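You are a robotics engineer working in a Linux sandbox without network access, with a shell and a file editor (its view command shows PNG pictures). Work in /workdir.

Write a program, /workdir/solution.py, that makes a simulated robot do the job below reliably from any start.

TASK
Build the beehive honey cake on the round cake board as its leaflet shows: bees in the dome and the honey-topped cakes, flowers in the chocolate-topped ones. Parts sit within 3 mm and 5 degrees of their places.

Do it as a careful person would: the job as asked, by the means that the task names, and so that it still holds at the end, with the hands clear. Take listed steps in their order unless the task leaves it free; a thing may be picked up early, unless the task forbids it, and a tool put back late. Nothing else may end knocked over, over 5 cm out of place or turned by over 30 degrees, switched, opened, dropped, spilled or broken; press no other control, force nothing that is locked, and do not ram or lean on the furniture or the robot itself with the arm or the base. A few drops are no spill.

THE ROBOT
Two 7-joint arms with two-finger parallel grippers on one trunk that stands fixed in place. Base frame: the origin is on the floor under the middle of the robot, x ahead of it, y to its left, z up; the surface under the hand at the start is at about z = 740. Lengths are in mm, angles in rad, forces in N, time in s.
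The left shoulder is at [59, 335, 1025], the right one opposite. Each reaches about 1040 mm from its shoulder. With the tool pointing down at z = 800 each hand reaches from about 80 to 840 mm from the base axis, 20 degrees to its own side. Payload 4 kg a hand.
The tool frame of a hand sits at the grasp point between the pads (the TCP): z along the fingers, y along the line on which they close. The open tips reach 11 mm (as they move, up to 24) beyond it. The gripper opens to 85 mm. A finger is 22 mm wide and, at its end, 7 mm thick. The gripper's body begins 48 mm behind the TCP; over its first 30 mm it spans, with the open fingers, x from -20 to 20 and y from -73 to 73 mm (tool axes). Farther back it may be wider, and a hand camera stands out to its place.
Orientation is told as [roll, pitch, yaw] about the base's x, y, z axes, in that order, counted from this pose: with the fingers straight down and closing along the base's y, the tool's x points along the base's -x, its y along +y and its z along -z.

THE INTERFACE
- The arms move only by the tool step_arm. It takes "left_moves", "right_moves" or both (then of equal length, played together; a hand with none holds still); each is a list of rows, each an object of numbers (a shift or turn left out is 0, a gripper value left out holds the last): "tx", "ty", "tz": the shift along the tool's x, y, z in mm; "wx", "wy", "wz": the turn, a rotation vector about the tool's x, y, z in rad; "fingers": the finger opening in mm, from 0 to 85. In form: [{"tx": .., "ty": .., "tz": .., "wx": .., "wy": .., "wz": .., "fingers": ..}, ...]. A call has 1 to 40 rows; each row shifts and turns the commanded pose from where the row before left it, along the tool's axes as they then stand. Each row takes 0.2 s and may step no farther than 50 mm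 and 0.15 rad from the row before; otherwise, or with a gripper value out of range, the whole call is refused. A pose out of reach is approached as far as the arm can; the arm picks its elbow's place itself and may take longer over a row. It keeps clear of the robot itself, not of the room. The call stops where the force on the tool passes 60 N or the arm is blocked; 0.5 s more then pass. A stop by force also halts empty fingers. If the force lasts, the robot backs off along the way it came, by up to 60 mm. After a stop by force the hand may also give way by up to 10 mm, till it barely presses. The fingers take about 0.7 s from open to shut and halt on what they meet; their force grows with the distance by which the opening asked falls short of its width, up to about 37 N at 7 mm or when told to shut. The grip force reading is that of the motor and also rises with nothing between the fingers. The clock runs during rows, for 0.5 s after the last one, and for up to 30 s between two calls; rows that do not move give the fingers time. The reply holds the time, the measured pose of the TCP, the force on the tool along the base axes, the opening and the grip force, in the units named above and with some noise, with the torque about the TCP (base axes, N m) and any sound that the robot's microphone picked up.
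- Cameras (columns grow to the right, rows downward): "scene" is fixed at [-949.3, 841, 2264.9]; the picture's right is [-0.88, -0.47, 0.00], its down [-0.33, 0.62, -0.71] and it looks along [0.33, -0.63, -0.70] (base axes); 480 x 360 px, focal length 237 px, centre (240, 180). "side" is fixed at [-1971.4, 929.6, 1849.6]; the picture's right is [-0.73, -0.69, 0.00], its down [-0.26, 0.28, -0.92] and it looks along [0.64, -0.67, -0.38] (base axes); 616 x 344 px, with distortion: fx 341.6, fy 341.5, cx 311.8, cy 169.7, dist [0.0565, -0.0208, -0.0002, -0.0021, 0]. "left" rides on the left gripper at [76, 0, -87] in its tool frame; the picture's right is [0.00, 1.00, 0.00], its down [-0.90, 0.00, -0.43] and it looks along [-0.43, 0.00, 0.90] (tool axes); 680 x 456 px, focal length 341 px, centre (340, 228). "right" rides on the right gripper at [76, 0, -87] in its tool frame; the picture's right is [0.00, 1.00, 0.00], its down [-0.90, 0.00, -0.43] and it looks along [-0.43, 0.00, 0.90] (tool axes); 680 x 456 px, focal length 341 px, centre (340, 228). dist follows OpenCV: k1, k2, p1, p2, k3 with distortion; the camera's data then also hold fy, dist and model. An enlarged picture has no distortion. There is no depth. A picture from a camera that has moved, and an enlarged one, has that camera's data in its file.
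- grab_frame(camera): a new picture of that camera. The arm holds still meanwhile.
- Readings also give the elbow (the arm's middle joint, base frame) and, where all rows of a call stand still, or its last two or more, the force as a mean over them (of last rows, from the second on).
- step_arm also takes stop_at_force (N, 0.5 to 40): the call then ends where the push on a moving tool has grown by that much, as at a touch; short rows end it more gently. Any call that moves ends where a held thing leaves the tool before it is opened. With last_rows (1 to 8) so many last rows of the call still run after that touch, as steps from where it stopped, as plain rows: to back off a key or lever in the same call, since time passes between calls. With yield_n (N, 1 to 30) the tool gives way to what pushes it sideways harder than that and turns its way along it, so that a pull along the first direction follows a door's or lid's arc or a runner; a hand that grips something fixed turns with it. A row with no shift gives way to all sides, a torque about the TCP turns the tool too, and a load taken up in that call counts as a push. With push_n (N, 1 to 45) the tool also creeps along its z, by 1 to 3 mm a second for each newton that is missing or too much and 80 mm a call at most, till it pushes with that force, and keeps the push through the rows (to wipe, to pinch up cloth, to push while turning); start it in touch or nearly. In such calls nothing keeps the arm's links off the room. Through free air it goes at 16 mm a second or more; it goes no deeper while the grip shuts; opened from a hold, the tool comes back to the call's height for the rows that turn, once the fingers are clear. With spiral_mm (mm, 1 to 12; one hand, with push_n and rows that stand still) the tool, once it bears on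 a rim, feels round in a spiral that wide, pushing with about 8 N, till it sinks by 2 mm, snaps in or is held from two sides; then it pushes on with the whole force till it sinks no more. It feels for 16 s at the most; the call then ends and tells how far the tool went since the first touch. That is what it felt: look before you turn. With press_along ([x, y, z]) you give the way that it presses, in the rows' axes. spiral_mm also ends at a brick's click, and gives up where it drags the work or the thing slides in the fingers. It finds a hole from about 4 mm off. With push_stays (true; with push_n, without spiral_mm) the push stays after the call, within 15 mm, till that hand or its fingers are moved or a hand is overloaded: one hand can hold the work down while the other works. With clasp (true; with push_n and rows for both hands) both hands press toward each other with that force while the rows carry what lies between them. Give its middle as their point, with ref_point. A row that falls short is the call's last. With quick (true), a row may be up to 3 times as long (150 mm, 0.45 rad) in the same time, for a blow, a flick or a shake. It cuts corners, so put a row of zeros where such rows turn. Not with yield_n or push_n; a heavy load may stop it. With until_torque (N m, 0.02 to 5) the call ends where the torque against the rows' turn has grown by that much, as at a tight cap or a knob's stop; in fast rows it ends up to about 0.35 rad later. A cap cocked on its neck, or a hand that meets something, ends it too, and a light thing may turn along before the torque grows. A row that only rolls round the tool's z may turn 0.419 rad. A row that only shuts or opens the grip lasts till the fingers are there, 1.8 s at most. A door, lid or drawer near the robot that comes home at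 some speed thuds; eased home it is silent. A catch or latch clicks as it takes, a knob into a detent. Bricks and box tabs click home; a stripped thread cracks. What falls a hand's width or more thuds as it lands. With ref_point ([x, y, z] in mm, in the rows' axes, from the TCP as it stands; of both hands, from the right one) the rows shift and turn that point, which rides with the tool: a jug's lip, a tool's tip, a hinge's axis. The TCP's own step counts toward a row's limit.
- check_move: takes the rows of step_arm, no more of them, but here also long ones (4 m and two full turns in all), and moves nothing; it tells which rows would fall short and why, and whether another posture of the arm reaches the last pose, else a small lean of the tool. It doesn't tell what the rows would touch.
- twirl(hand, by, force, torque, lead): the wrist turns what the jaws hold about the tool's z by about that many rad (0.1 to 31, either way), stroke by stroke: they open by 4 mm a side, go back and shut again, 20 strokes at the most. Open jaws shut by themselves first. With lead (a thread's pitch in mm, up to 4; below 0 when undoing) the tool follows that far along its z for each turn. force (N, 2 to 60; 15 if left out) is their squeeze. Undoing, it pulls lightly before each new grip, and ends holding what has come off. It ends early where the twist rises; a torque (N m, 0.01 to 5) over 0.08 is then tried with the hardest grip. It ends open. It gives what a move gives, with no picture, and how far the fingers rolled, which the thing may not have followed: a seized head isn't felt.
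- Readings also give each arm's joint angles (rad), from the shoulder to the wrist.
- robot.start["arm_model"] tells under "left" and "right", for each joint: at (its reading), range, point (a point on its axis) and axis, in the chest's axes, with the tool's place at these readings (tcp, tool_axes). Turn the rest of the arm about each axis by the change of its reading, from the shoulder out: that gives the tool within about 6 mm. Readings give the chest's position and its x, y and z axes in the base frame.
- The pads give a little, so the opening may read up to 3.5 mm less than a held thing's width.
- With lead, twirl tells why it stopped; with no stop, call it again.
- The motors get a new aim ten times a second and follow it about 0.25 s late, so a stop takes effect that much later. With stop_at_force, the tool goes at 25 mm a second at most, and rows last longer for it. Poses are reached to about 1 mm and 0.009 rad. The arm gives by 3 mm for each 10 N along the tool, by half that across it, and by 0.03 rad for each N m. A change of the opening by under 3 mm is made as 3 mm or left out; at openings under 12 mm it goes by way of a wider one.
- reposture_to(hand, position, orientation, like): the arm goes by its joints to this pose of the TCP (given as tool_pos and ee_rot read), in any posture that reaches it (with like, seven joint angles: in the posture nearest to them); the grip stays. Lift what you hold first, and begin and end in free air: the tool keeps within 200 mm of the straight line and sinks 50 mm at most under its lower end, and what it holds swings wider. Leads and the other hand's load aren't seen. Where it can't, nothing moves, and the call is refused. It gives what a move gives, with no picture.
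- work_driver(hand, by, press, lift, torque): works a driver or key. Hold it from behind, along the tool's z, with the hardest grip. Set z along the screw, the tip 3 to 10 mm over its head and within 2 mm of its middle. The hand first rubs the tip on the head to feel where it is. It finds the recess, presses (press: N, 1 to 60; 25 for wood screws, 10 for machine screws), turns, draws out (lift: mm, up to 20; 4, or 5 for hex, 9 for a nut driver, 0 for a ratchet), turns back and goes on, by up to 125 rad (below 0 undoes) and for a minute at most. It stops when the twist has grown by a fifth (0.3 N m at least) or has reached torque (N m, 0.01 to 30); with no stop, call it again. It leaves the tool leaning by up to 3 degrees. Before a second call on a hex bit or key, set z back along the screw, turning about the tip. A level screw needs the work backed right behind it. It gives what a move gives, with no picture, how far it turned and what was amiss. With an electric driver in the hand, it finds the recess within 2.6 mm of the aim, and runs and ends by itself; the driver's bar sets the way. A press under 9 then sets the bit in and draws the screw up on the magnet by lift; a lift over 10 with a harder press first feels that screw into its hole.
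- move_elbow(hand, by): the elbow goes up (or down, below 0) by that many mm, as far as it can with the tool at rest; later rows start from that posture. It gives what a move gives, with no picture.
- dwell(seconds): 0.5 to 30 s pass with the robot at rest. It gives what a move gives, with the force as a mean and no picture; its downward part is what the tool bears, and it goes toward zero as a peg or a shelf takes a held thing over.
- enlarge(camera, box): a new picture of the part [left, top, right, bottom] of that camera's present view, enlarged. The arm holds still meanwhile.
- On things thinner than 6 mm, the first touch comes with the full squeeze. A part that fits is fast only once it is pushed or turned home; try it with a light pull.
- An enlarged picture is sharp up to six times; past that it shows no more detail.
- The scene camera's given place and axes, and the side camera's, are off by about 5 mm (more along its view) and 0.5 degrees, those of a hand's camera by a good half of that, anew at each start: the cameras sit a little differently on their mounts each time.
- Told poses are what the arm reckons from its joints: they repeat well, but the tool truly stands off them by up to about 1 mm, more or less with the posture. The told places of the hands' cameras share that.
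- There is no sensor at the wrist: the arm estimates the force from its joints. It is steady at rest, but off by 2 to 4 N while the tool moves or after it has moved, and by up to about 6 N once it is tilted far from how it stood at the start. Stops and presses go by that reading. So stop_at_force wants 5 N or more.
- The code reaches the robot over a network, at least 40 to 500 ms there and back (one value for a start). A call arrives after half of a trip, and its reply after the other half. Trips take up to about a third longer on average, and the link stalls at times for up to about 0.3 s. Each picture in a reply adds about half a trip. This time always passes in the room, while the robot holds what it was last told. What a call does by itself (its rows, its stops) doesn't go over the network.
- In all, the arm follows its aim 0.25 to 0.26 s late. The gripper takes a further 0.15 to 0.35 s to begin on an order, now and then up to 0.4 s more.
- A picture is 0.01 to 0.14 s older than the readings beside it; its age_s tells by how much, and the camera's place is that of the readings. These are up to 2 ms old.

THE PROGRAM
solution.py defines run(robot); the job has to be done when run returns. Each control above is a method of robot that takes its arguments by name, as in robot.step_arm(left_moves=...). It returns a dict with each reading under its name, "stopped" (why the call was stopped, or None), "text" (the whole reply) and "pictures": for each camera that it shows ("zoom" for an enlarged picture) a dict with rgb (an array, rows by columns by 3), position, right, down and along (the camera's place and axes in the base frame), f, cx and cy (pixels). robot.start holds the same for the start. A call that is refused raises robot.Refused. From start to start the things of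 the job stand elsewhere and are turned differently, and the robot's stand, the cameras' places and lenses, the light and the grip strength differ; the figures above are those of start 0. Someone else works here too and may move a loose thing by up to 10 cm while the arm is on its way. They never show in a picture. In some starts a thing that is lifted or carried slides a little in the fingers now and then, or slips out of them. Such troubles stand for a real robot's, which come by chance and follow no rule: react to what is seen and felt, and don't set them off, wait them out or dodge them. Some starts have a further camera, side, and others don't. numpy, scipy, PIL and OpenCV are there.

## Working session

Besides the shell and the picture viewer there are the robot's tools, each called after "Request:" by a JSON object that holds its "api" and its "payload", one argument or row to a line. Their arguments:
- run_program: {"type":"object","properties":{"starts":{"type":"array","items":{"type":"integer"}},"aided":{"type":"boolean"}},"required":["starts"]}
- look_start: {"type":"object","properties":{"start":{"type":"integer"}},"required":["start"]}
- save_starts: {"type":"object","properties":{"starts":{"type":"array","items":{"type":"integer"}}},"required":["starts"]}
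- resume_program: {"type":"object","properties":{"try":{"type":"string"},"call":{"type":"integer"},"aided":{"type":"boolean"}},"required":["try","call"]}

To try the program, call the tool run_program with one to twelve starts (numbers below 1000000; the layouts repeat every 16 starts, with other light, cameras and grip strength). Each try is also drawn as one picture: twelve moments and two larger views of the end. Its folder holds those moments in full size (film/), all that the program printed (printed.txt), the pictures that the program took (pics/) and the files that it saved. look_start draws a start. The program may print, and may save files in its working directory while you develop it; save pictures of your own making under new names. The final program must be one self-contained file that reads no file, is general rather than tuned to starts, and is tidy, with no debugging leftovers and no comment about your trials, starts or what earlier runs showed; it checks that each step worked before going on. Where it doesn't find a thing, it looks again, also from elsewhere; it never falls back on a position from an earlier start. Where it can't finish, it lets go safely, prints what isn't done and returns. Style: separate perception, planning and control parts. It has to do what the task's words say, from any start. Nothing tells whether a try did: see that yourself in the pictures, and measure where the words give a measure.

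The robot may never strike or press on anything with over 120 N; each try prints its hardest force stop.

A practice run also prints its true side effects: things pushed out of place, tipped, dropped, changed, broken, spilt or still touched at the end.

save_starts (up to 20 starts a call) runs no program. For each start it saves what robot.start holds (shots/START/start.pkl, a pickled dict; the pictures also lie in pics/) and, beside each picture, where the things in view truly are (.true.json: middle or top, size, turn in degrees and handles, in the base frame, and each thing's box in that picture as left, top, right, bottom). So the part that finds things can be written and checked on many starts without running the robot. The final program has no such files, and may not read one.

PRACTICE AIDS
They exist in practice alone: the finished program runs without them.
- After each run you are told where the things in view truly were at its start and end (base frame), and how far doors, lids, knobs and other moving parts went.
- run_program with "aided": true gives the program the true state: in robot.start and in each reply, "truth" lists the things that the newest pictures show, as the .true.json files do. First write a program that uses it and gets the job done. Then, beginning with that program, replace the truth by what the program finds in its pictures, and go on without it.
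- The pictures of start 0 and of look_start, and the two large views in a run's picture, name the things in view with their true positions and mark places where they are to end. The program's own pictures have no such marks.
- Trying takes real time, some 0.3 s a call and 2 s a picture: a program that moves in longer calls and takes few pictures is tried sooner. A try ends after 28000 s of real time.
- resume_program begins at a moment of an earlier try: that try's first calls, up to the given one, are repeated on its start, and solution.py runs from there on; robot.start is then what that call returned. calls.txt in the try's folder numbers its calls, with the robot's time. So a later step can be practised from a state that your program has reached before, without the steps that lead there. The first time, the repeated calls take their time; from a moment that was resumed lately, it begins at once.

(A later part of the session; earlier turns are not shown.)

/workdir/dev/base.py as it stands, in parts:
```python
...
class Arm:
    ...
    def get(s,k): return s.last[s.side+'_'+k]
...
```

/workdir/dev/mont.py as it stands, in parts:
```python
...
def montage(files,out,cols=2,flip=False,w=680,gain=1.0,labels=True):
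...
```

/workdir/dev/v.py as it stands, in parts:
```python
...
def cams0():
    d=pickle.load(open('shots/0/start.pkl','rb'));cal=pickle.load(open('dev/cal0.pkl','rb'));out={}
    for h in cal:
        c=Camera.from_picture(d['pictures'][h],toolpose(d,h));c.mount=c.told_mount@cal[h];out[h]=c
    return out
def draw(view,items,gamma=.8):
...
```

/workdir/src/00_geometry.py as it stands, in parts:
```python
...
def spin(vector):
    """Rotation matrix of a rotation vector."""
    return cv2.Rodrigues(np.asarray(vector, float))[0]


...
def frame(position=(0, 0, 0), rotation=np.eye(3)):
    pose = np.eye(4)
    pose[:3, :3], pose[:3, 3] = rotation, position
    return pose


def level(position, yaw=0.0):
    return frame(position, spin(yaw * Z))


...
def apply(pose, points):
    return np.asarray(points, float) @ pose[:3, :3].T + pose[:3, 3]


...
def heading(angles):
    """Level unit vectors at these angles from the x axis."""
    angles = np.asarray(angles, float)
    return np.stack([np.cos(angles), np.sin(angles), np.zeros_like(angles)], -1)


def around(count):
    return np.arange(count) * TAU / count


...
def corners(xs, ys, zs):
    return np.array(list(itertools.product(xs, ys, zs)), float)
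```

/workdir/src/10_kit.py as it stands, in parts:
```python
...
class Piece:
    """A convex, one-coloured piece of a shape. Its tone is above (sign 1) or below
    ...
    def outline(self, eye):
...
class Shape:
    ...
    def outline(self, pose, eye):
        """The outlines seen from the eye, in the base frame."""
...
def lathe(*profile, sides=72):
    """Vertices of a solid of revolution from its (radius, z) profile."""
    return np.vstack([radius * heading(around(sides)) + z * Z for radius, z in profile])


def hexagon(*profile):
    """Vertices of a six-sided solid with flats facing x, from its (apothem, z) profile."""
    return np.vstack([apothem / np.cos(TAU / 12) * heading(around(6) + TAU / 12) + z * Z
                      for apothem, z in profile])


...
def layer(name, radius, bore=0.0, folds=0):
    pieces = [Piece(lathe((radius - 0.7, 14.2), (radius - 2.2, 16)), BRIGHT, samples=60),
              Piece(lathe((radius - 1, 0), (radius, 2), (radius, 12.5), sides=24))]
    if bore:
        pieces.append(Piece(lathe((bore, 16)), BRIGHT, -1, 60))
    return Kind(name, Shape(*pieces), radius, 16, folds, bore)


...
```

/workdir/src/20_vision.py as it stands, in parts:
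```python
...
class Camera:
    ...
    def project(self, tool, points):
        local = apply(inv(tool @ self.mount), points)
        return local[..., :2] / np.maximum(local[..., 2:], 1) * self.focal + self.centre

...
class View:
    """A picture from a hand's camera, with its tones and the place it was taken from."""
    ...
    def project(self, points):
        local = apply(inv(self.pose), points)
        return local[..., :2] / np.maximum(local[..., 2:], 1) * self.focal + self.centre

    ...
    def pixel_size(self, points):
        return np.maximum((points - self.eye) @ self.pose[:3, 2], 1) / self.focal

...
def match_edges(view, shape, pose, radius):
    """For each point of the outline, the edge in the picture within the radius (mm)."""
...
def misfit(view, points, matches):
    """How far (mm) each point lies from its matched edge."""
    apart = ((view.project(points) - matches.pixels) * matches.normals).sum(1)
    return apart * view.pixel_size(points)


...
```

```bash
cd /workdir; ls view | head -60; ls start0/pics shots/0 shots/0/pics; cat shots/0/pics/*scene*.true.json | head -60; cat dev/m1.py; cat dev/mont.py
```

```text
a.png
b.png
leaflet.png
ov0.png
ov1.png
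ov2.png
ov3.png
shots/0:
pics
start.pkl

shots/0/pics:
000_left.json
000_left.png
000_left.true.json
000_right.json
000_right.png
000_right.true.json
000_scene.json
000_scene.png
000_scene.true.json
000_side.json
000_side.png
000_side.true.json

start0/pics:
000_left.json
000_left.png
000_right.json
000_right.png
000_scene.json
000_scene.png
000_side.json
000_side.png
{"time_s": 0.0, "things": [{"name": "round cake board", "centre": [653.0, 95.0, 753.0], "size": [252.0, 252.0, 26.0], "yaw": -89.0, "tilt": 0, "foot_top_z": [740.0, 766.0], "box": [103, 177, 129, 196]}, {"name": "doorway cake layer", "centre": [458.0, 364.0, 748.0], "size": [116.0, 116.0, 16.0], "yaw": 85.0, "tilt": 0, "foot_top_z": [740.0, 756.0], "box": [96, 213, 112, 226]}, {"name": "widest plain cake layer", "centre": [754.0, 300.0, 748.0], "size": [110.0, 110.0, 16.0], "yaw": -91.0, "tilt": 0, "foot_top_z": [740.0, 756.0], "box": [78, 195, 93, 206]}, {"name": "wide cake layer", "centre": [845.0, 448.0, 748.0], "size": [100.0, 100.0, 16.0], "yaw": 9.0, "tilt": 0, "foot_top_z": [740.0, 756.0], "box": [54, 203, 69, 214]}, {"name": "medium cake layer", "centre": [611.0, 476.0, 748.0], "size": [88.0, 88.0, 16.0], "yaw": 119.0, "tilt": 0, "foot_top_z": [740.0, 756.0], "box": [71, 218, 85, 228]}, {"name": "solid cake layer", "centre": [865.0, -184.0, 748.0], "size": [58.0, 58.0, 16.0], "yaw": -74.0, "tilt": 0, "foot_top_z": [740.0, 756.0]}, {"name": "glazed cake dome", "centre": [718.0, -277.0, 751.0], "size": [40.0, 40.0, 22.0], "yaw": -153.0, "tilt": 0, "foot_top_z": [740.0, 762.0]}, {"name": "honey-topped comb cake", "centre": [614.0, -96.0, 756.0], "size": [44.0, 51.0, 32.0], "yaw": 132.0, "tilt": 0, "foot_top_z": [740.0, 772.0]}, {"name": "chocolate-topped comb cake", "centre": [762.0, -102.0, 756.0], "size":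 [44.0, 51.0, 32.0], "yaw": 165.0, "tilt": 0, "foot_top_z": [740.0, 772.0], "box": [119, 167, 125, 173]}, {"name": "honey-topped comb cake", "centre": [949.0, -159.0, 756.0], "size": [44.0, 51.0, 32.0], "yaw": 13.0, "tilt": 0, "foot_top_z": [740.0, 772.0]}, {"name": "chocolate-topped comb cake", "centre": [405.0, -113.0, 756.0], "size": [44.0, 51.0, 32.0], "yaw": 88.0, "tilt": 0, "foot_top_z": [740.0, 772.0], "box": [149, 179, 155, 185]}, {"name": "honey-topped comb cake", "centre": [335.0, -245.0, 756.0], "size": [44.0, 51.0, 32.0], "yaw": -17.0, "tilt": 0, "foot_top_z": [740.0, 772.0]}, {"name": "chocolate-topped comb cake", "centre": [623.0, -249.0, 756.0], "size": [44.0, 51.0, 32.0], "yaw": -124.0, "tilt": 0, "foot_top_z": [740.0, 772.0]}, {"name": "sugar bee", "centre": [682.0, -129.0, 747.0], "size": [23.0, 14.0, 34.0], "yaw": -154.0, "tilt": 90, "foot_top_z": [738.0, 756.0]}, {"name": "sugar flower", "centre": [617.0, -425.0, 756.0], "size": [23.0, 22.0, 31.0], "yaw": -166.0, "tilt": 1, "foot_top_z": [740.0, 771.0]}, {"name": "sugar bee", "centre": [632.0, -383.0, 747.0], "size": [23.0, 14.0, 34.0], "yaw": -91.0, "tilt": 90, "foot_top_z": [738.0, 756.0]}]}# first calibration + dimensions from blobs / radial edge scans
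from dev.u import *
exec(open('src/00_geometry.py').read())
def campose(p): return frame(p['position'],Rotation.from_matrix(np.c_[p['right'],p['down'],p['along']]).as_matrix())
def pj(p,C,P):
    q=apply(inv(campose(p)@C),P);return q[...,:2]/q[...,2:]*p['f']+[p['cx']-.5,p['cy']-.5],q[...,2]
def samp(im,uv): return cv2.remap(im,uv[...,0].astype(np.float32),uv[...,1].astype(np.float32),cv2.INTER_CUBIC)
def match(p,C,P,T,O,ch,rad):
    uv,z=pj(p,C,P);t=unit(pj(p,C,P+.1*T)[0]-uv);n=np.c_[t[:,1],-t[:,0]];n*=np.sign(((pj(p,C,P+.1*O)[0]-uv)*n).sum(1))[:,None]
    r=rad*p['f']/z.mean();s=np.arange(-r-1,r+1.01,.5)
    pr=samp(cv2.GaussianBlur(ch,(0,0),.7),uv[:,None]+s[None,:,None]*n[:,None]);g=-(pr[:,2:]-pr[:,:-2]);k=np.clip(g.argmax(1),1,g.shape[1]-2);i=np.arange(len(k))
    d=(g[i,k-1]-g[i,k+1])/2/np.minimum(g[i,k-1]-2*g[i,k]+g[i,k+1],-1e-6)
    m=uv+(s[k+1]+.5*np.clip(d,-1,1))[:,None]*n
    full=(uv-[p['cx'],p['cy']])/p['f']*341.3+[340,228]
    ok=(uv>8).all(1)&(uv<[672,448]).all(1)&((full[:,1]<275)|(abs(full[:,0]-340)<95))&(z>0)
    return m,n,ok,z
def lum(p): return p['rgb'][...,1].astype(np.float32)
def D(x): return frame(x[:3],spin(x[3:6]))
def warm(p):
    a=np.log(p['rgb'].astype(np.float32)+4);return np.clip(a[...,0]-a[...,2],-.1,.25)
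if __name__=='__main__':
    out={}
    for hand,names,rings in (('left',['bl%d'%i for i in range(7)]+['r116','r110','r100','r88','door1'],[[458,364,29],[754,300,26],[845,448,23],[611,476,19]]),('right',['br%d'%i for i in range(7)]+['r740','r741'],[[458,364,29],[754,300,26],[788,-430,14]])):
        pics=[ld(n)['pic'] for n in names]
        nr=len(rings)
        x=np.r_[np.zeros(6),756,np.ravel(rings),653,95,766,np.radians(-89),92,23,59]
        e=heading(around(60));tt=np.cross(Z,e)
        def model(x,k):
            if k<nr:
                c=x[7+3*k:10+3*k];return np.r_[c[:2],x[6]]+c[2]*e,tt,-e
            b=x[7+3*nr:];B=level(b[:3],b[3])
            if k==nr: return b[:3]+b[6]*e,tt,-e
            nn=np.repeat(heading(around(6)),6,0);t=np.cross(Z,nn);P=nn*b[5]+t*np.tile(np.linspace(-9,9,6),6)[:,None]+heading((k-nr)*TAU/6)*b[4]
            return apply(B,P),t@B[:3,:3].T,-nn@B[:3,:3].T
        for rad in (9,5,3,2,2):
            obs=[]
            for j,p in enumerate(pics):
                for k in range(nr+7):
                    P,T,O=model(x,k)
                    if pj(p,D(x),P)[1].min()<50: continue
                    m,n,ok,z=match(p,D(x),P,T,O,lum(p),rad)
                    if ok.mean()>.7: obs.append((j,k,m,n,ok,z))
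            def res(x,each=False):
                r=[(((pj(pics[j],D(x),model(x,k)[0])[0]-m)*n).sum(1)*z/pics[j]['f'])[ok] for j,k,m,n,ok,z in obs]
                return r if each else np.concatenate(r+[(x-x0)*.01])
            x0=x.copy();x=least_squares(res,x,loss='cauchy',f_scale=rad/4,x_scale='jac').x
        print(hand,np.round(x[:3],2),np.round(np.degrees(x[3:6]),2),np.round(x[6:],2))
        print(' '.join('%s/%d:%.2f'%(names[o[0]],o[1],np.sqrt(np.mean(r**2))) for o,r in zip(obs,res(x,True)) if o[1]<=nr+1))
        out[hand]=D(x)
    pickle.dump(out,open('dev/cal0.pkl','wb'))
import sys,cv2,numpy as np
def montage(files,out,cols=2,flip=False,w=680,gain=1.0,labels=True):
    ims=[]
    for f in files:
        im=cv2.imread(f) if isinstance(f,str) else f
        if flip: im=im[::-1,::-1]
        im=cv2.resize(im,(w,int(w*456/680)),interpolation=cv2.INTER_AREA)
        im=np.clip(im*gain,0,255).astype(np.uint8)
        if isinstance(f,str) and labels: cv2.putText(im,f.split('/')[-1],(4,14),0,.45,(0,255,255),1)
        ims.append(im)
    while len(ims)%cols: ims.append(np.zeros_like(ims[0]))
    cv2.imwrite(out,np.vstack([np.hstack(ims[i:i+cols]) for i in range(0,len(ims),cols)]))
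```

View /workdir/start0/pics/000_left.png

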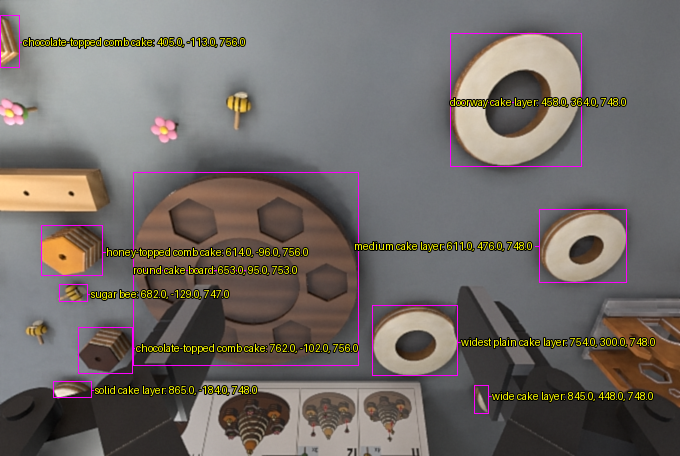

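View /workdir/start0/pics/000_right.png

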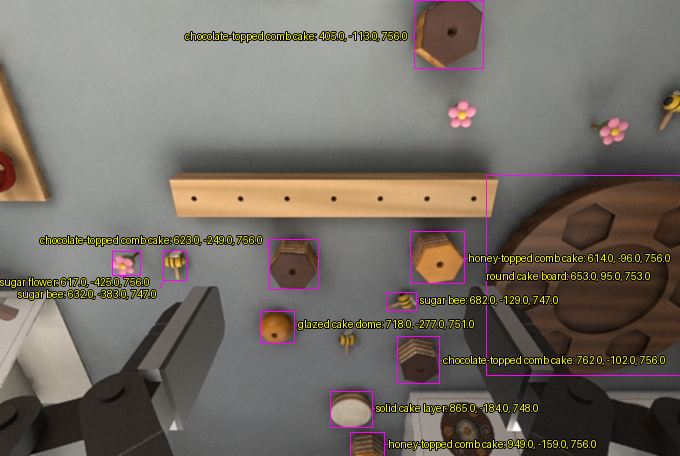

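```bash
cd /workdir; python3 -c "
import pickle,numpy as np
np.set_printoptions(precision=3,suppress=True,linewidth=170)
for s in (0,5):
    d=pickle.load(open(f'shots/{s}/start.pkl','rb'))
    print([k for k in d])
    for h in ('left','right'):
        m=d['arm_model'][h]
        for k,v in m.items(): print(h,k,np.array(v).round(3).tolist())
    p=d['pictures']['left'];print({k:v for k,v in p.items() if k!='rgb'})
    if s==0: print({k:type(v) for k,v in d['arm_model'].items()})
for s in range(16):
    d=pickle.load(open(f'shots/{s}/start.pkl','rb'))
    print(s,d['left_tool_pos'],d['left_ee_rot'],d['right_tool_pos'],d['chest position'],np.round(d['pictures']['scene']['position']),list(d['pictures']),round(d['pictures']['left']['f']),round(d['pictures']['right']['f']),d['pictures']['left'].get('dist'))
"
```

```text
['stopped', 'text', 'time', 'left_tool_pos', 'left_ee_rot', 'left_wrist_force', 'left_torque', 'left_finger_gap', 'left_grip_force', 'left_joint angles', 'left_elbow', 'right_tool_pos', 'right_ee_rot', 'right_wrist_force', 'right_torque', 'right_finger_gap', 'right_grip_force', 'right_joint angles', 'right_elbow', 'chest position', 'chest axes', 'pictures', 'arm_model']
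left at [-0.233, 0.541, -0.838, 1.472, 0.407, 1.309, 2.501]
left range [[-3.054, 3.054], [-2.199, 2.199], [-3.054, 3.054], [0.035, 2.531], [-3.054, 3.054], [-2.042, 2.042], [-3.054, 3.054]]
left point [[60.0, 330.0, -128.4], [58.8, 335.2, 0.0], [162.7, 366.4, 180.4], [265.1, 386.3, 363.2], [423.7, 261.1, 311.8], [505.8, 199.9, 284.5], [505.7, 199.7, 117.0]]
left axis [[0.0, 0.0, -1.0], [-0.231, 0.973, 0.0], [0.501, 0.119, 0.857], [0.466, 0.798, -0.383], [0.775, -0.576, -0.258], [0.596, 0.803, -0.0], [0.0, -0.001, -1.0]]Traceback (most recent call last):
  File "<string>", line 9, in <module>
    for k,v in m.items(): print(h,k,np.array(v).round(3).tolist())
                                    ~~~~~~~~~~~~~~~~~^^^
numpy._core._exceptions._UFuncOutputCastingError: Cannot cast ufunc 'multiply' output from dtype('float64') to dtype('bool') with casting rule 'same_kind'
```

View /workdir/view/ov1.png

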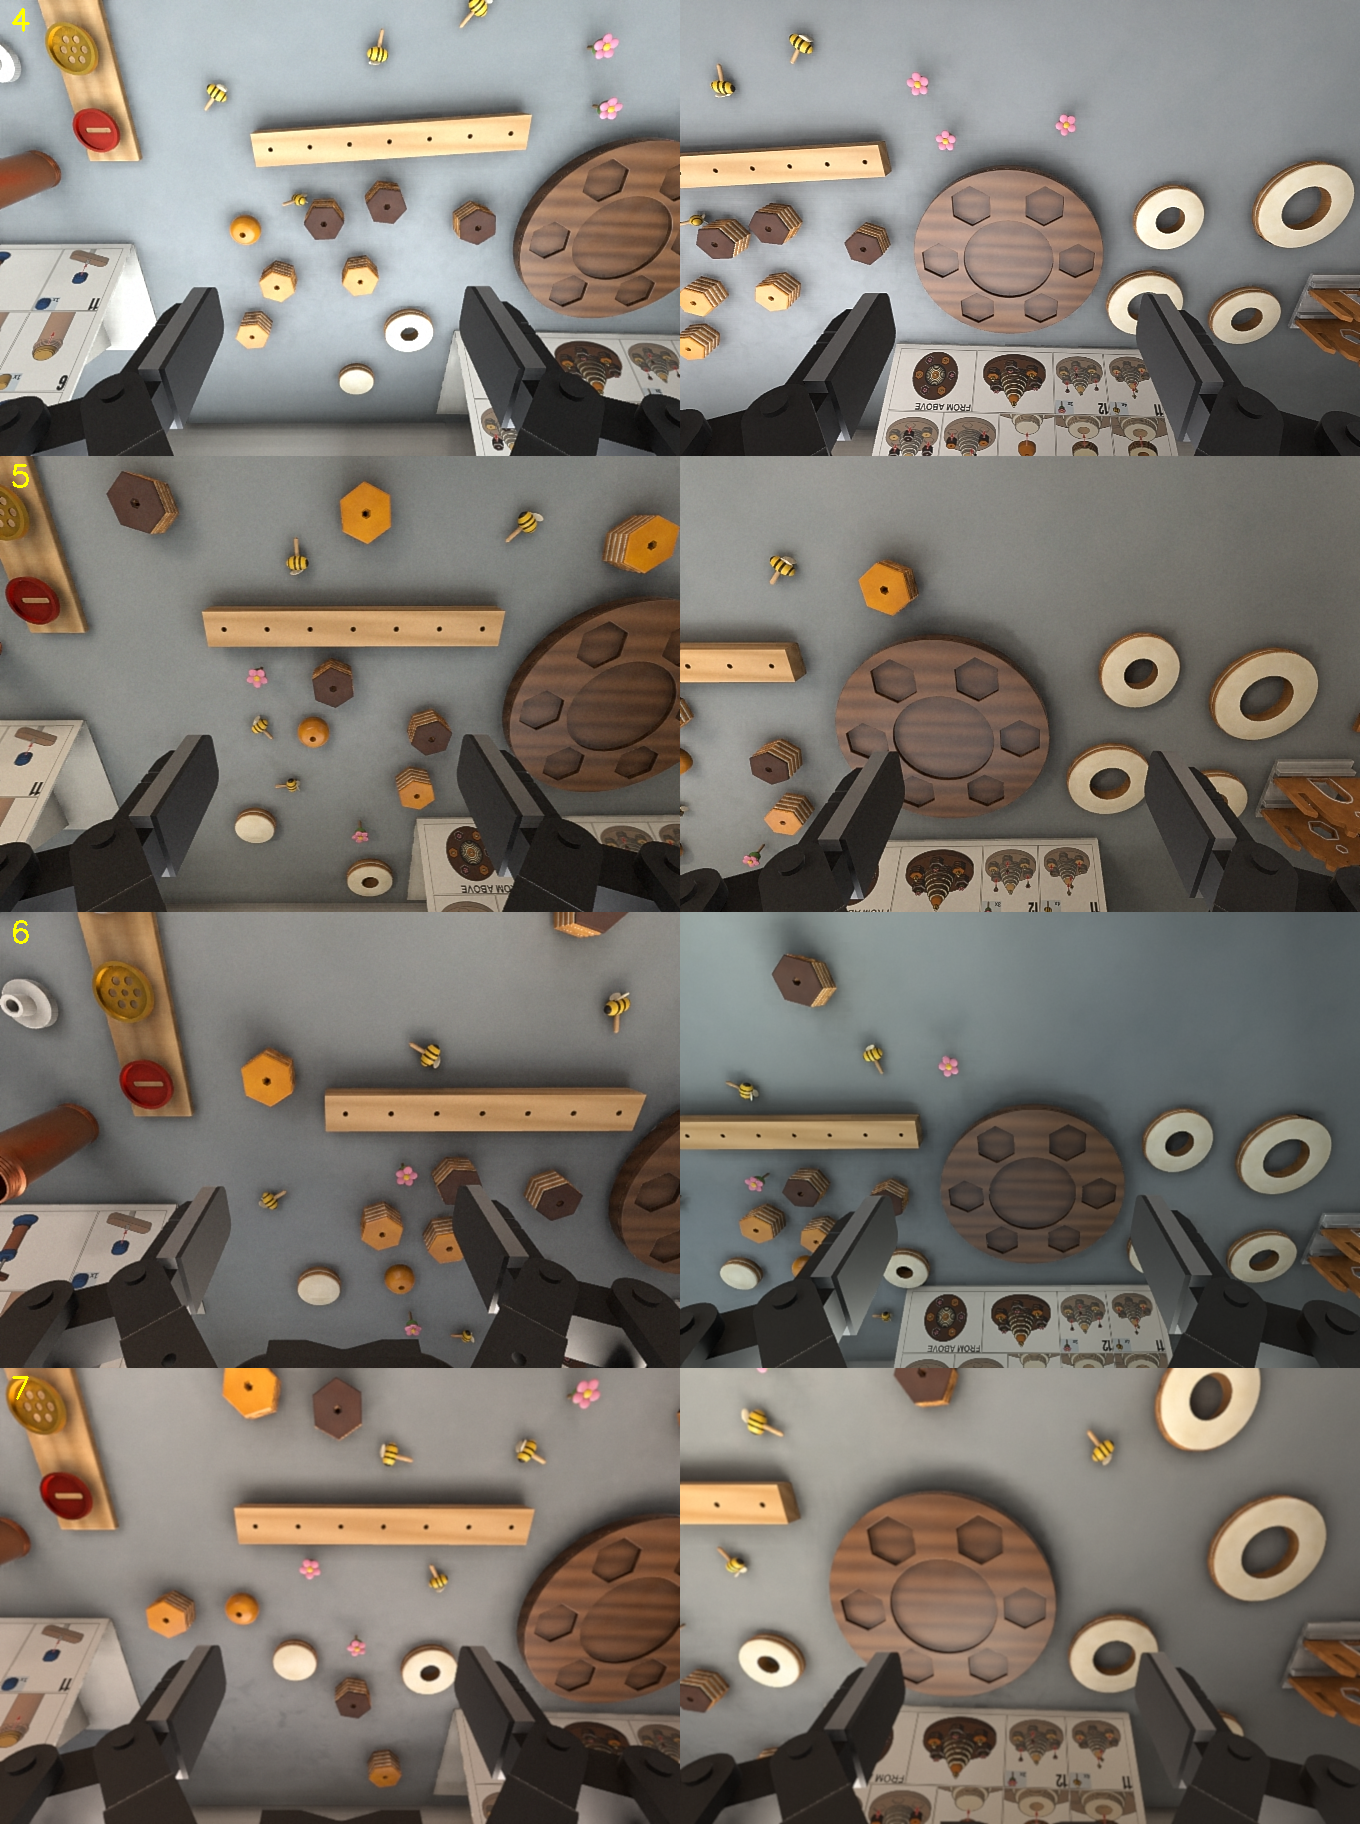

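```bash
cd /workdir; python3 -c "
import pickle,numpy as np
np.set_printoptions(precision=5,suppress=True,linewidth=170)
for s in (0,):
    d=pickle.load(open(f'shots/{s}/start.pkl','rb'))
    for h in ('left','right'):
        m=d['arm_model'][h]
        for k,v in m.items(): print(h,k,v)
    p=d['pictures']['left'];print({k:v for k,v in p.items() if k!='rgb'})
for s in range(16):
    d=pickle.load(open(f'shots/{s}/start.pkl','rb'))
    print(s,d['left_tool_pos'],d['right_tool_pos'],d['chest position'],len(d['pictures']),round(d['pictures']['left']['f']),round(d['pictures']['right']['f']),d['pictures']['left'].get('dist'))
"; grep -n -i "elbow\|repost" runs/00[2-5]*/printed.txt | cut -c1-260 | head
```

```text
left at [-0.23283, 0.54088, -0.83811, 1.47184, 0.40684, 1.30917, 2.50123]
left range [[-3.05433, 3.05433], [-2.19911, 2.19911], [-3.05433, 3.05433], [0.03491, 2.53073], [-3.05433, 3.05433], [-2.04204, 2.04204], [-3.05433, 3.05433]]
left point [[60.0, 330.0, -128.4], [58.8, 335.2, 0.0], [162.7, 366.4, 180.4], [265.1, 386.3, 363.2], [423.7, 261.1, 311.8], [505.8, 199.9, 284.5], [505.7, 199.7, 117.0]]
left axis [[0.0, 0.0, -1.0], [-0.2307, 0.973, 0.0], [0.5009, 0.1188, 0.8573], [0.4657, 0.7979, -0.3827], [0.7754, -0.5763, -0.2581], [0.5964, 0.8027, -0.0004], [0.0003, -0.0007, -1.0]]
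left slides [False, False, False, False, False, False, False]
left tcp [505.8, 199.6, -25.0]
left tool_axes [[-1.0, -0.0014, -0.0003], [-0.0014, 1.0, -0.0007], [0.0003, -0.0007, -1.0]]
right at [-0.24225, 0.56671, -0.87057, 1.48789, 0.44087, 1.2905, 2.46824]
right range [[-3.05433, 3.05433], [-2.19911, 2.19911], [-3.05433, 3.05433], [0.03491, 2.53073], [-3.05433, 3.05433], [-2.04204, 2.04204], [-3.05433, 3.05433]]
right point [[60.0, -330.0, -128.4], [58.7, -335.2, 0.0], [166.8, -368.5, 177.5], [273.5, -390.6, 357.6], [427.2, -260.8, 302.9], [506.7, -197.2, 273.8], [506.8, -196.8, 106.3]]
right axis [[0.0, 0.0, 1.0], [0.24, 0.9708, 0.0], [-0.5212, 0.1288, -0.8436], [-0.4717, 0.7803, 0.4106], [-0.7519, -0.5992, 0.275], [-0.6231, 0.7821, 0.0004], [-0.0011, -0.0013, 1.0]]
right slides [False, False, False, False, False, False, False]
right tcp [507.0, -196.6, -35.7]
right tool_axes [[-1.0, 0.0007, -0.0011], [0.0007, 1.0, 0.0013], [0.0011, 0.0013, -1.0]]
{'position': array([ 429.1,  198.7, 1085.9]), 'right': array([-0.0025,  1.    , -0.0021]), 'down': array([0.902 , 0.0032, 0.4317]), 'along': array([ 0.4317, -0.0009, -0.902 ]), 'f': 341.3, 'cx': 340.0, 'cy': 228.0, 'age_s': 0.027}
0 [505.8, 199.6, 999.8] [507.0, -196.6, 989.0] [-0.0, -0.0, 1024.8] 4 341 341 None
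1 [402.2, 222.6, 1088.8] [527.7, -129.4, 988.4] [0.1, -0.1, 1025.0] 4 341 341 None
2 [435.1, 148.0, 1085.9] [485.6, -244.0, 1003.1] [0.0, -0.1, 1024.7] 4 341 341 None
3 [528.1, 127.6, 1005.5] [477.6, -406.2, 1066.0] [-0.2, -0.1, 1024.9] 4 341 341 None
4 [445.7, 114.1, 1075.4] [479.5, -256.4, 1067.1] [-0.1, 0.3, 1024.7] 4 341 341 None
5 [483.4, 248.4, 1021.1] [516.1, -169.5, 1024.4] [-0.1, -0.1, 1024.8] 4 341 341 None
6 [441.6, 127.9, 1068.1] [500.1, -295.8, 984.0] [0.0, 0.1, 1025.0] 4 341 341 None
7 [511.0, 184.7, 1017.1] [482.9, -250.1, 1029.3] [-0.2, -0.1, 1025.0] 4 341 341 None
8 [472.3, 268.3, 1069.5] [532.4, -108.3, 983.7] [0.0, -0.1, 1024.6] 4 341 341 None
9 [515.7, 171.0, 1022.0] [505.6, -198.6, 1047.4] [0.1, 0.1, 1024.9] 4 341 341 None
10 [516.3, 171.1, 1030.2] [467.6, -277.0, 1085.4] [0.0, -0.1, 1024.7] 4 341 341 None
11 [532.8, 105.6, 1009.8] [535.5, -470.2, 1003.4] [-0.1, 0.0, 1024.8] 4 341 341 None
12 [449.7, 94.6, 1087.2] [451.6, -302.4, 1069.3] [-0.0, 0.1, 1024.8] 4 341 341 None
13 [500.6, 211.6, 1006.1] [430.0, -163.0, 1085.0] [0.0, 0.1, 1024.6] 4 341 341 None
14 [537.5, 322.7, 990.6] [528.7, -125.8, 996.2] [-0.1, -0.1, 1024.9] 4 341 341 None
15 [426.4, 172.6, 1086.2] [485.8, -243.9, 995.3] [-0.1, -0.1, 1024.7] 4 341 341 None
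runs/002_start0/printed.txt:1:dict_keys(['stopped', 'text', 'time', 'left_tool_pos', 'left_ee_rot', 'left_wrist_force', 'left_torque', 'left_finger_gap', 'left_grip_force', 'left_joint angles', 'left_elbow', 'right_tool_pos', 'right_ee_rot', 'right_wrist_force
runs/002_start0/printed.txt:11:left_elbow: [265.1, 386.0, 1388.1]
runs/002_start0/printed.txt:19:right_elbow: [201.2, -443.0, 1405.0]
runs/003_start0/printed.txt:1:dict_keys(['stopped', 'text', 'time', 'left_tool_pos', 'left_ee_rot', 'left_wrist_force', 'left_torque', 'left_finger_gap', 'left_grip_force', 'left_joint angles', 'left_elbow', 'right_tool_pos', 'right_ee_rot', 'right_wrist_force
runs/003_start0/printed.txt:11:left_elbow: [265.1, 386.0, 1388.1]
runs/003_start0/printed.txt:19:right_elbow: [201.2, -443.0, 1405.0]
```

```bash
cd /workdir; cat > dev/m5.py <<'E'
from dev.v import *
C=cams0()
ims=[]
for n in ('finA','finB'):
    d=ld(n);v=View(d['pic'],C['right'],85.)
    im=np.ascontiguousarray((255*np.clip(v.rgb[...,::-1]/255,0,1)**.7).astype(np.uint8))
    for s in (1,-1):
        for p in v.project(apply(v.tool,pad(85.,s))): cv2.circle(im,(int(p[0]),int(p[1])),2,(0,0,255),-1)
    ims.append(im)
for n in ('rack2','door1','flower0','dome0'):
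    ims.append(np.ascontiguousarray(ld(n)['pic']['rgb'][...,::-1]))
montage(ims,'view/a.png')
E
python3 -m dev.m5
```

```text
(no output)
```

View /workdir/view/a.png

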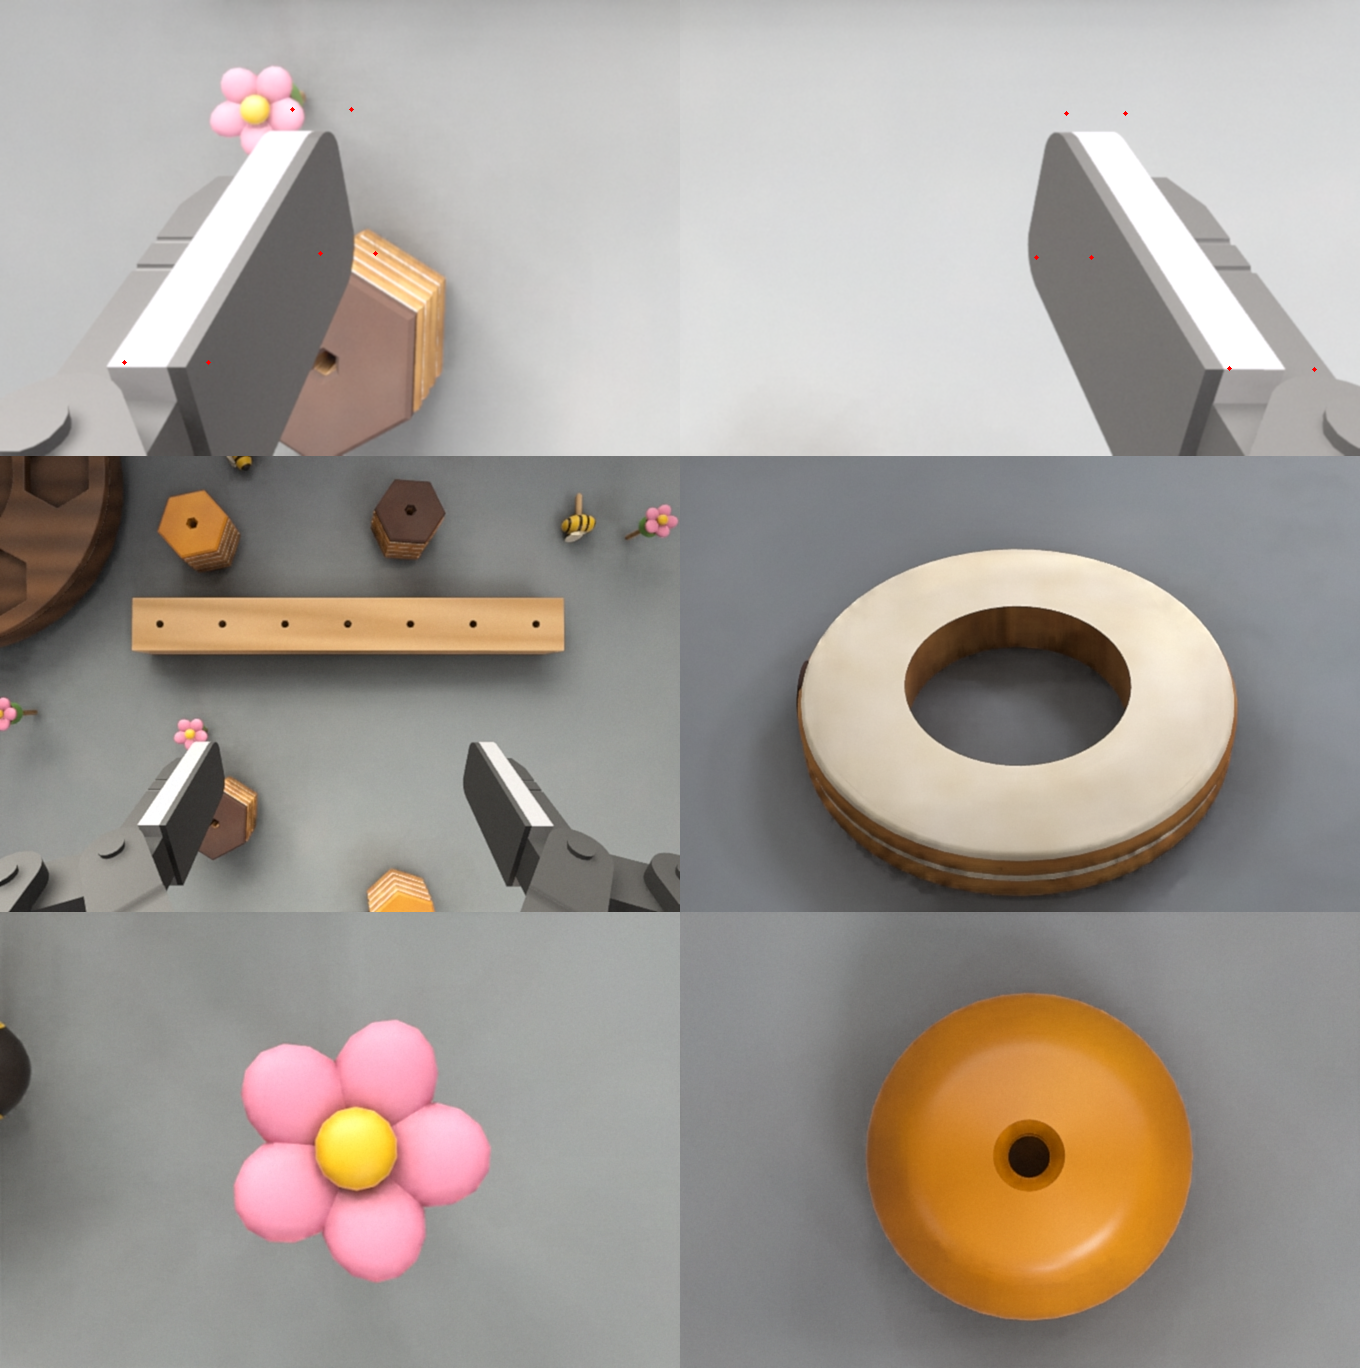

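```bash
cd /workdir; cat > dev/m6.py <<'E'
# joint fit of mount + dims (pads, rack, board, rings) on run 006
from dev.v import *
import copy
lib.finger_hulls_old=lib.finger_hulls
lib.finger_hulls=lambda g:[corners((-20,20),(-42,42),(-75,-50))]+lib.finger_hulls_old(g)[1:]
C=cams0()
def padshape(half,tip,w,r,th):
    a=np.linspace(0,TAU/4,6)
    prof=[(s*(w-r+r*np.cos(t)),tip-r+r*np.sin(t)) for s in(1,-1) for t in a]+[(w,tip-37.5),(-w,tip-37.5)]
    return Shape(*(Piece(np.array([(x,s*y,z) for x,z in prof for y in(half,half+th)]),ANY,samples=80) for s in(1,-1)))
def rack(L,W,pitch,r):
    return Shape(Piece(corners((-L/2,L/2),(-W/2,W/2),(0,)),ORANGE,samples=120),*(Piece(lathe((r,0),sides=16)+pitch*k*X,BRIGHT,-1,12) for k in range(-3,4)))
def board(R,rr,ap,pc):
    return Shape(Piece(lathe((R-1,-26),(R,-24),(R,-1),(R-1,0),sides=120),WARM,samples=90),Piece(lathe((rr,-.5)),BRIGHT,-1,72),*(Piece(hexagon((ap,-.5))+pc*w,BRIGHT,-1,36) for w in heading(around(6))))
def ring(R,b): return layer('',R,b).shape
names={'left':['bl%d'%i for i in range(7)]+['r116','r110','r100','r88','door1','pk0','pk1'],'right':['br%d'%i for i in range(7)]+['r740','r741','rack2']}
V={h:[View(ld(n)['pic'],C[h],85.) for n in names[h]] for h in names}
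d0=pickle.load(open('shots/0/start.pkl','rb'))
for h in V: V[h].append(View(d0['pictures'][h],C[h],85.));names[h].append('start')
F=[View(ld(n)['pic'],C['right'],85.) for n in('finA','finB')]+[copy.copy(v) for h in V for v in V[h] if v.focal<400][::2]
for v in F: v.clear=np.ones_like(v.clear)
things=[(board,[653,95,766,-89,126,59.6,23,91]),(rack,[533,-207,765,-90,306,38,45,2.5]),(ring,[458,364,740,0,58,30]),(ring,[754,300,740,0,55,27]),(ring,[845,448,740,0,50,23]),(ring,[611,476,740,0,44,19]),(ring,[788,-430,740,0,37,14])]
x=np.r_[np.zeros(12),[42.5,11,11,5,7],np.concatenate([t[1] for t in things])]
from functools import lru_cache
@lru_cache(None)
def mk(f,a): return f(*a)
def setup(x):
    for i,h in enumerate(('left','right')):
        m=C[h].told_mount;C[h].mount=frame(m[:3,3]+x[6*i:6*i+3],spin(x[6*i+3:6*i+6]/100)@m[:3,:3])
    out=[(v,mk(padshape,tuple(x[12:17])),v.tool,'pad') for v in F];k=17
    for f,p in things:
        q=x[k:k+len(p)];k+=len(p)
        out+=[(v,mk(f,tuple(q[4:])),level(q[:3],np.radians(q[3])),f.__name__+':'+n) for h in V for v,n in zip(V[h],names[h])]
    return out
for rad in (4,3,2,1.5,1,1,.8):
    S=setup(x);obs=[]
    for j,(v,s,P,n) in enumerate(S):
        if v.pixel_size(P[:3,3])>1.2: continue
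        m=match_edges(v,s,P,rad)
        if m and m.seen>.25:
            full=s.outline(P,v.eye).points;idx=cKDTree(full).query(m.points)[1];obs.append((j,m,idx,len(full)))
    def res(x,each=False):
        S=setup(x);r=[]
        for j,m,idx,n in obs:
            v,s,P,_=S[j];pts=s.outline(P,v.eye).points
            pts=pts[idx] if len(pts)==n else m.points
            e=misfit(v,pts,m);r.append(e if each else e*m.weights/(.12+.3*v.pixel_size(pts)))
        return r if each else np.concatenate(r+[(x-x0)*.5])
    x0=x.copy();r0=res(x);J=np.array([(res(x+.01*e)-r0)/.01 for e in np.eye(len(x))]).T;J[abs(J)>40]=0
    dx=np.zeros(len(x))
    for _ in range(8):
        w=1/(1+((r0+J@dx)/rad)**2);dx=-np.linalg.solve((J.T*w)@J,(J.T*w)@r0)
    x=x+dx
    print(rad,x[:6],x[6:12],x[12:17],flush=True)
k=17
for f,p in things: print(f.__name__,x[k:k+len(p)]);k+=len(p)
print(' '.join('%s %.2f'%(S[o[0]][3],np.median(abs(e))) for o,e in zip(obs,res(x,True))))
setup(x)
pickle.dump({h:inv(C[h].told_mount)@C[h].mount for h in C},open('dev/cal0b.pkl','wb'))
S=setup(x)
ims=[draw(v,[(s,P) for w,s,P,_ in S if w is v]) for v in F[:4]+V['right'][-2:]]
montage(ims,'view/a.png')
E
time python3 -m dev.m6
```

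```text
4 [ 2.56  0.3  -2.52 -0.06  0.18 -0.61] [-0.03  0.93  2.09  0.94  0.39 -0.2 ] [43.11 12.49 11.56  6.7   6.13]
3 [ 2.99  0.32 -2.88 -0.06  0.12 -0.62] [ 0.42  0.93  2.36  0.95  0.26 -0.17] [43.32 12.83 11.67  6.49  6.04]
2 [ 3.06  0.34 -2.86 -0.06  0.1  -0.62] [ 0.47  0.93  2.34  0.95  0.25 -0.18] [43.34 12.84 11.65  6.44  6.07]
1.5 [ 3.06  0.35 -2.82 -0.05  0.1  -0.61] [ 0.49  0.92  2.37  0.96  0.24 -0.21] [43.36 12.89 11.65  6.52  6.07]
1 [ 3.05  0.36 -2.74 -0.05  0.09 -0.61] [ 0.48  0.92  2.42  0.96  0.23 -0.21] [43.36 12.92 11.63  6.59  6.07]
1 [ 3.03  0.35 -2.73 -0.05  0.09 -0.61] [ 0.47  0.91  2.43  0.96  0.23 -0.21] [43.35 12.93 11.62  6.6   6.09]
0.8 [ 3.02  0.35 -2.7  -0.04  0.09 -0.62] [ 0.47  0.91  2.44  0.96  0.22 -0.22] [43.33 12.96 11.58  6.68  6.13]
board [652.75  94.26 765.42 -88.51 126.57  59.65  23.04  90.98]
rack [ 532.65 -206.98  762.96  -89.16  310.65   42.15   44.92    0.42]
ring [458.14 362.78 739.67   5.67  57.76  29.79]
ring [753.6  299.26 739.44  -6.46  55.11  26.62]
ring [844.61 447.3  740.25   2.92  49.53  22.77]
ring [610.53 474.83 739.01   0.37  43.72  18.81]
ring [ 789.39 -432.64  740.05   -3.17   36.6    13.84]
pad 0.06 pad 0.13 pad 0.11 pad 0.07 pad 0.07 pad 0.10 pad 0.12 pad 0.12 pad 0.10 pad 0.10 pad 0.12 board:bl0 0.34 board:bl1 0.25 board:bl2 0.21 board:bl3 0.23 board:bl4 0.22 board:bl5 0.34 board:bl6 0.19 board:start 0.40 board:br0 0.47 board:br1 0.51 board:br2 0.47 board:br3 0.27 board:br4 0.55 board:br5 0.40 board:br6 0.52 board:start 0.56 rack:bl2 0.53 rack:bl4 0.45 rack:bl5 0.65 rack:start 0.75 rack:br0 0.57 rack:br1 0.85 rack:br2 0.65 rack:br4 0.50 rack:rack2 0.85 rack:start 0.71 ring:bl2 0.49 ring:r116 0.09 ring:door1 0.13 ring:start 0.24 ring:br2 0.62 ring:bl0 0.36 ring:bl1 0.12 ring:bl2 0.17 ring:bl4 0.19 ring:bl5 0.40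 ring:r110 0.34 ring:br0 0.66 ring:br4 0.22 ring:br5 0.42 ring:r100 0.02 ring:r88 0.03 ring:start 0.33 ring:r740 0.02 ring:r741 0.27
real	0m23.243s
user	0m23.663s
sys	0m0.415s
```

View /workdir/view/a.png

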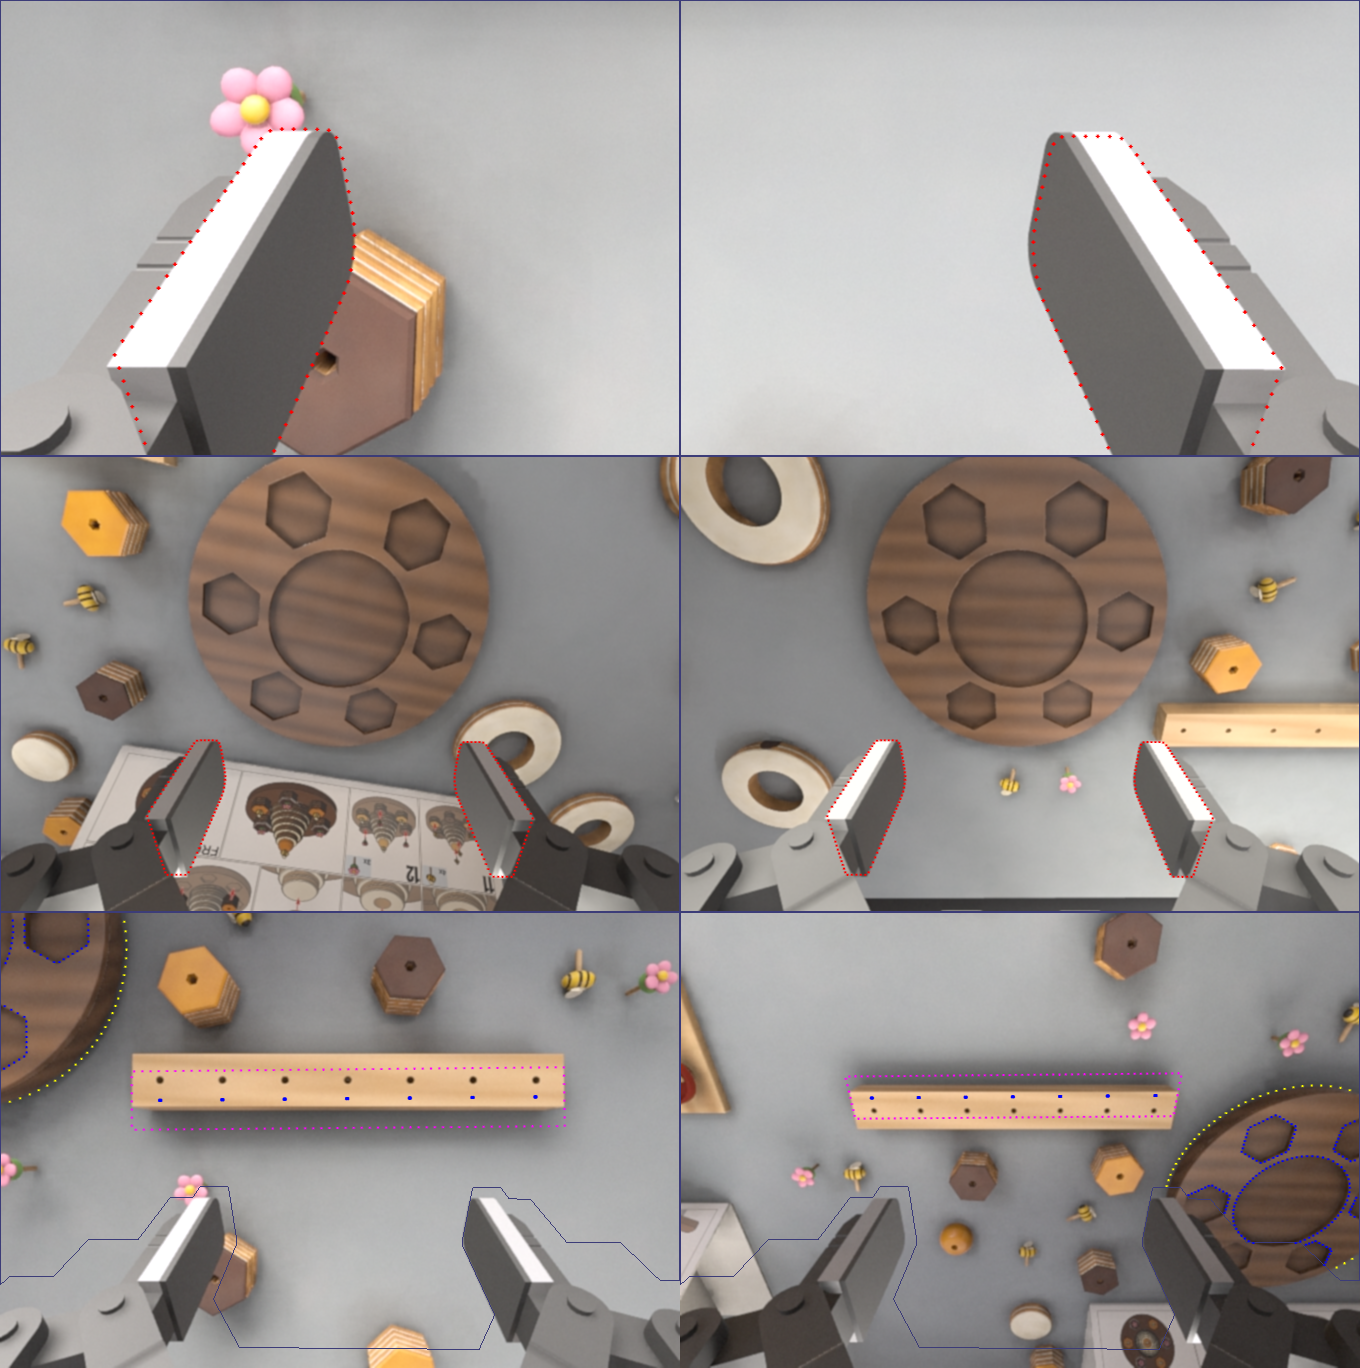

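```bash
cd /workdir; cat > dev/m7.py <<'E'
from dev.v import *
w=ld('rack2')['pic']
print({k:v for k,v in w.items() if k!='rgb'})
np.set_printoptions(precision=4)
for n in('finA','finB'):
    z=ld(n)['pic'];print({k:v for k,v in z.items() if k!='rgb'},z['rgb'].shape)
    s=w['f']/z['f'];M=np.float32([[s,0,w['cx']-.5-s*(z['cx']-.5)],[0,s,w['cy']-.5-s*(z['cy']-.5)]])
    a=cv2.GaussianBlur(np.float32(z['rgb'][...,1]),(0,0),2);b=np.float32(w['rgb'][...,1])
    cc,M2=cv2.findTransformECC(a,b,M.copy(),cv2.MOTION_AFFINE,(3,200,1e-7),None,1)
    P=np.array([[0,0,1],[680,0,1],[0,456,1],[680,456,1],[340,228,1.]]).T
    print(cc,((M2-M)@P).round(2))
E
python3 -m dev.m7; grep -n "fin\|rack2" solution.py
```

```text
{'position': array([ 498.9, -202.7, 1009.8]), 'right': array([ 0., -1.,  0.]), 'down': array([-1.  , -0.  , -0.01]), 'along': array([ 0.01, -0.  , -1.  ]), 'f': 341.3, 'cx': 340.0, 'cy': 228.0, 'age_s': 0.047}
{'position': array([ 498.9, -202.7, 1009.8]), 'right': array([ 0.0004, -1.    ,  0.0011]), 'down': array([-1.    , -0.0004, -0.0082]), 'along': array([ 0.0082, -0.0011, -1.    ]), 'f': 967.0, 'cx': 680.0, 'cy': -32.7, 'age_s': 0.032} (456, 680, 3)
0.9872641894900507 [[-0.46  0.46 -0.26  0.66  0.1 ]
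 [-0.55  0.44  0.1   1.09  0.27]]
{'position': array([ 498.9, -202.7, 1009.8]), 'right': array([ 0.0003, -1.    ,  0.0011]), 'down': array([-1.    , -0.0003, -0.0081]), 'along': array([ 0.0081, -0.0011, -1.    ]), 'f': 967.0, 'cx': 0.0, 'cy': -32.7, 'age_s': 0.033} (456, 680, 3)
0.9848800894143512 [[-0.07 -0.3   0.68  0.45  0.19]
 [ 0.77 -0.66  1.73  0.3   0.54]]
30:        if f is not None: rows[0]['fingers']=f
32:        print('go',s.side,np.round(p,1),'->',s.p,s.get('ee_rot'),'F',s.get('wrist_force'),'gap',s.get('finger_gap'),s.get('grip_force'),s.last['stopped'],s.last['time'],list(s.last['pictures']))
34:        s.step([dict(fingers=float(f))]+[{}]*n)
35:        print('grip',f,'gap',s.get('finger_gap'),'force',s.get('grip_force'),'F',s.get('wrist_force'),s.last['stopped'],s.last['time'])
79:    if f is not None: rows[0]['fingers']=f
124:    lookat(Rr,[500,-200,760],[0.01,0,-1],[1,0,0],250,'rack2')
125:    Rr.zoom([100,240,340,400],'finA');Rr.zoom([340,240,580,400],'finB')
```

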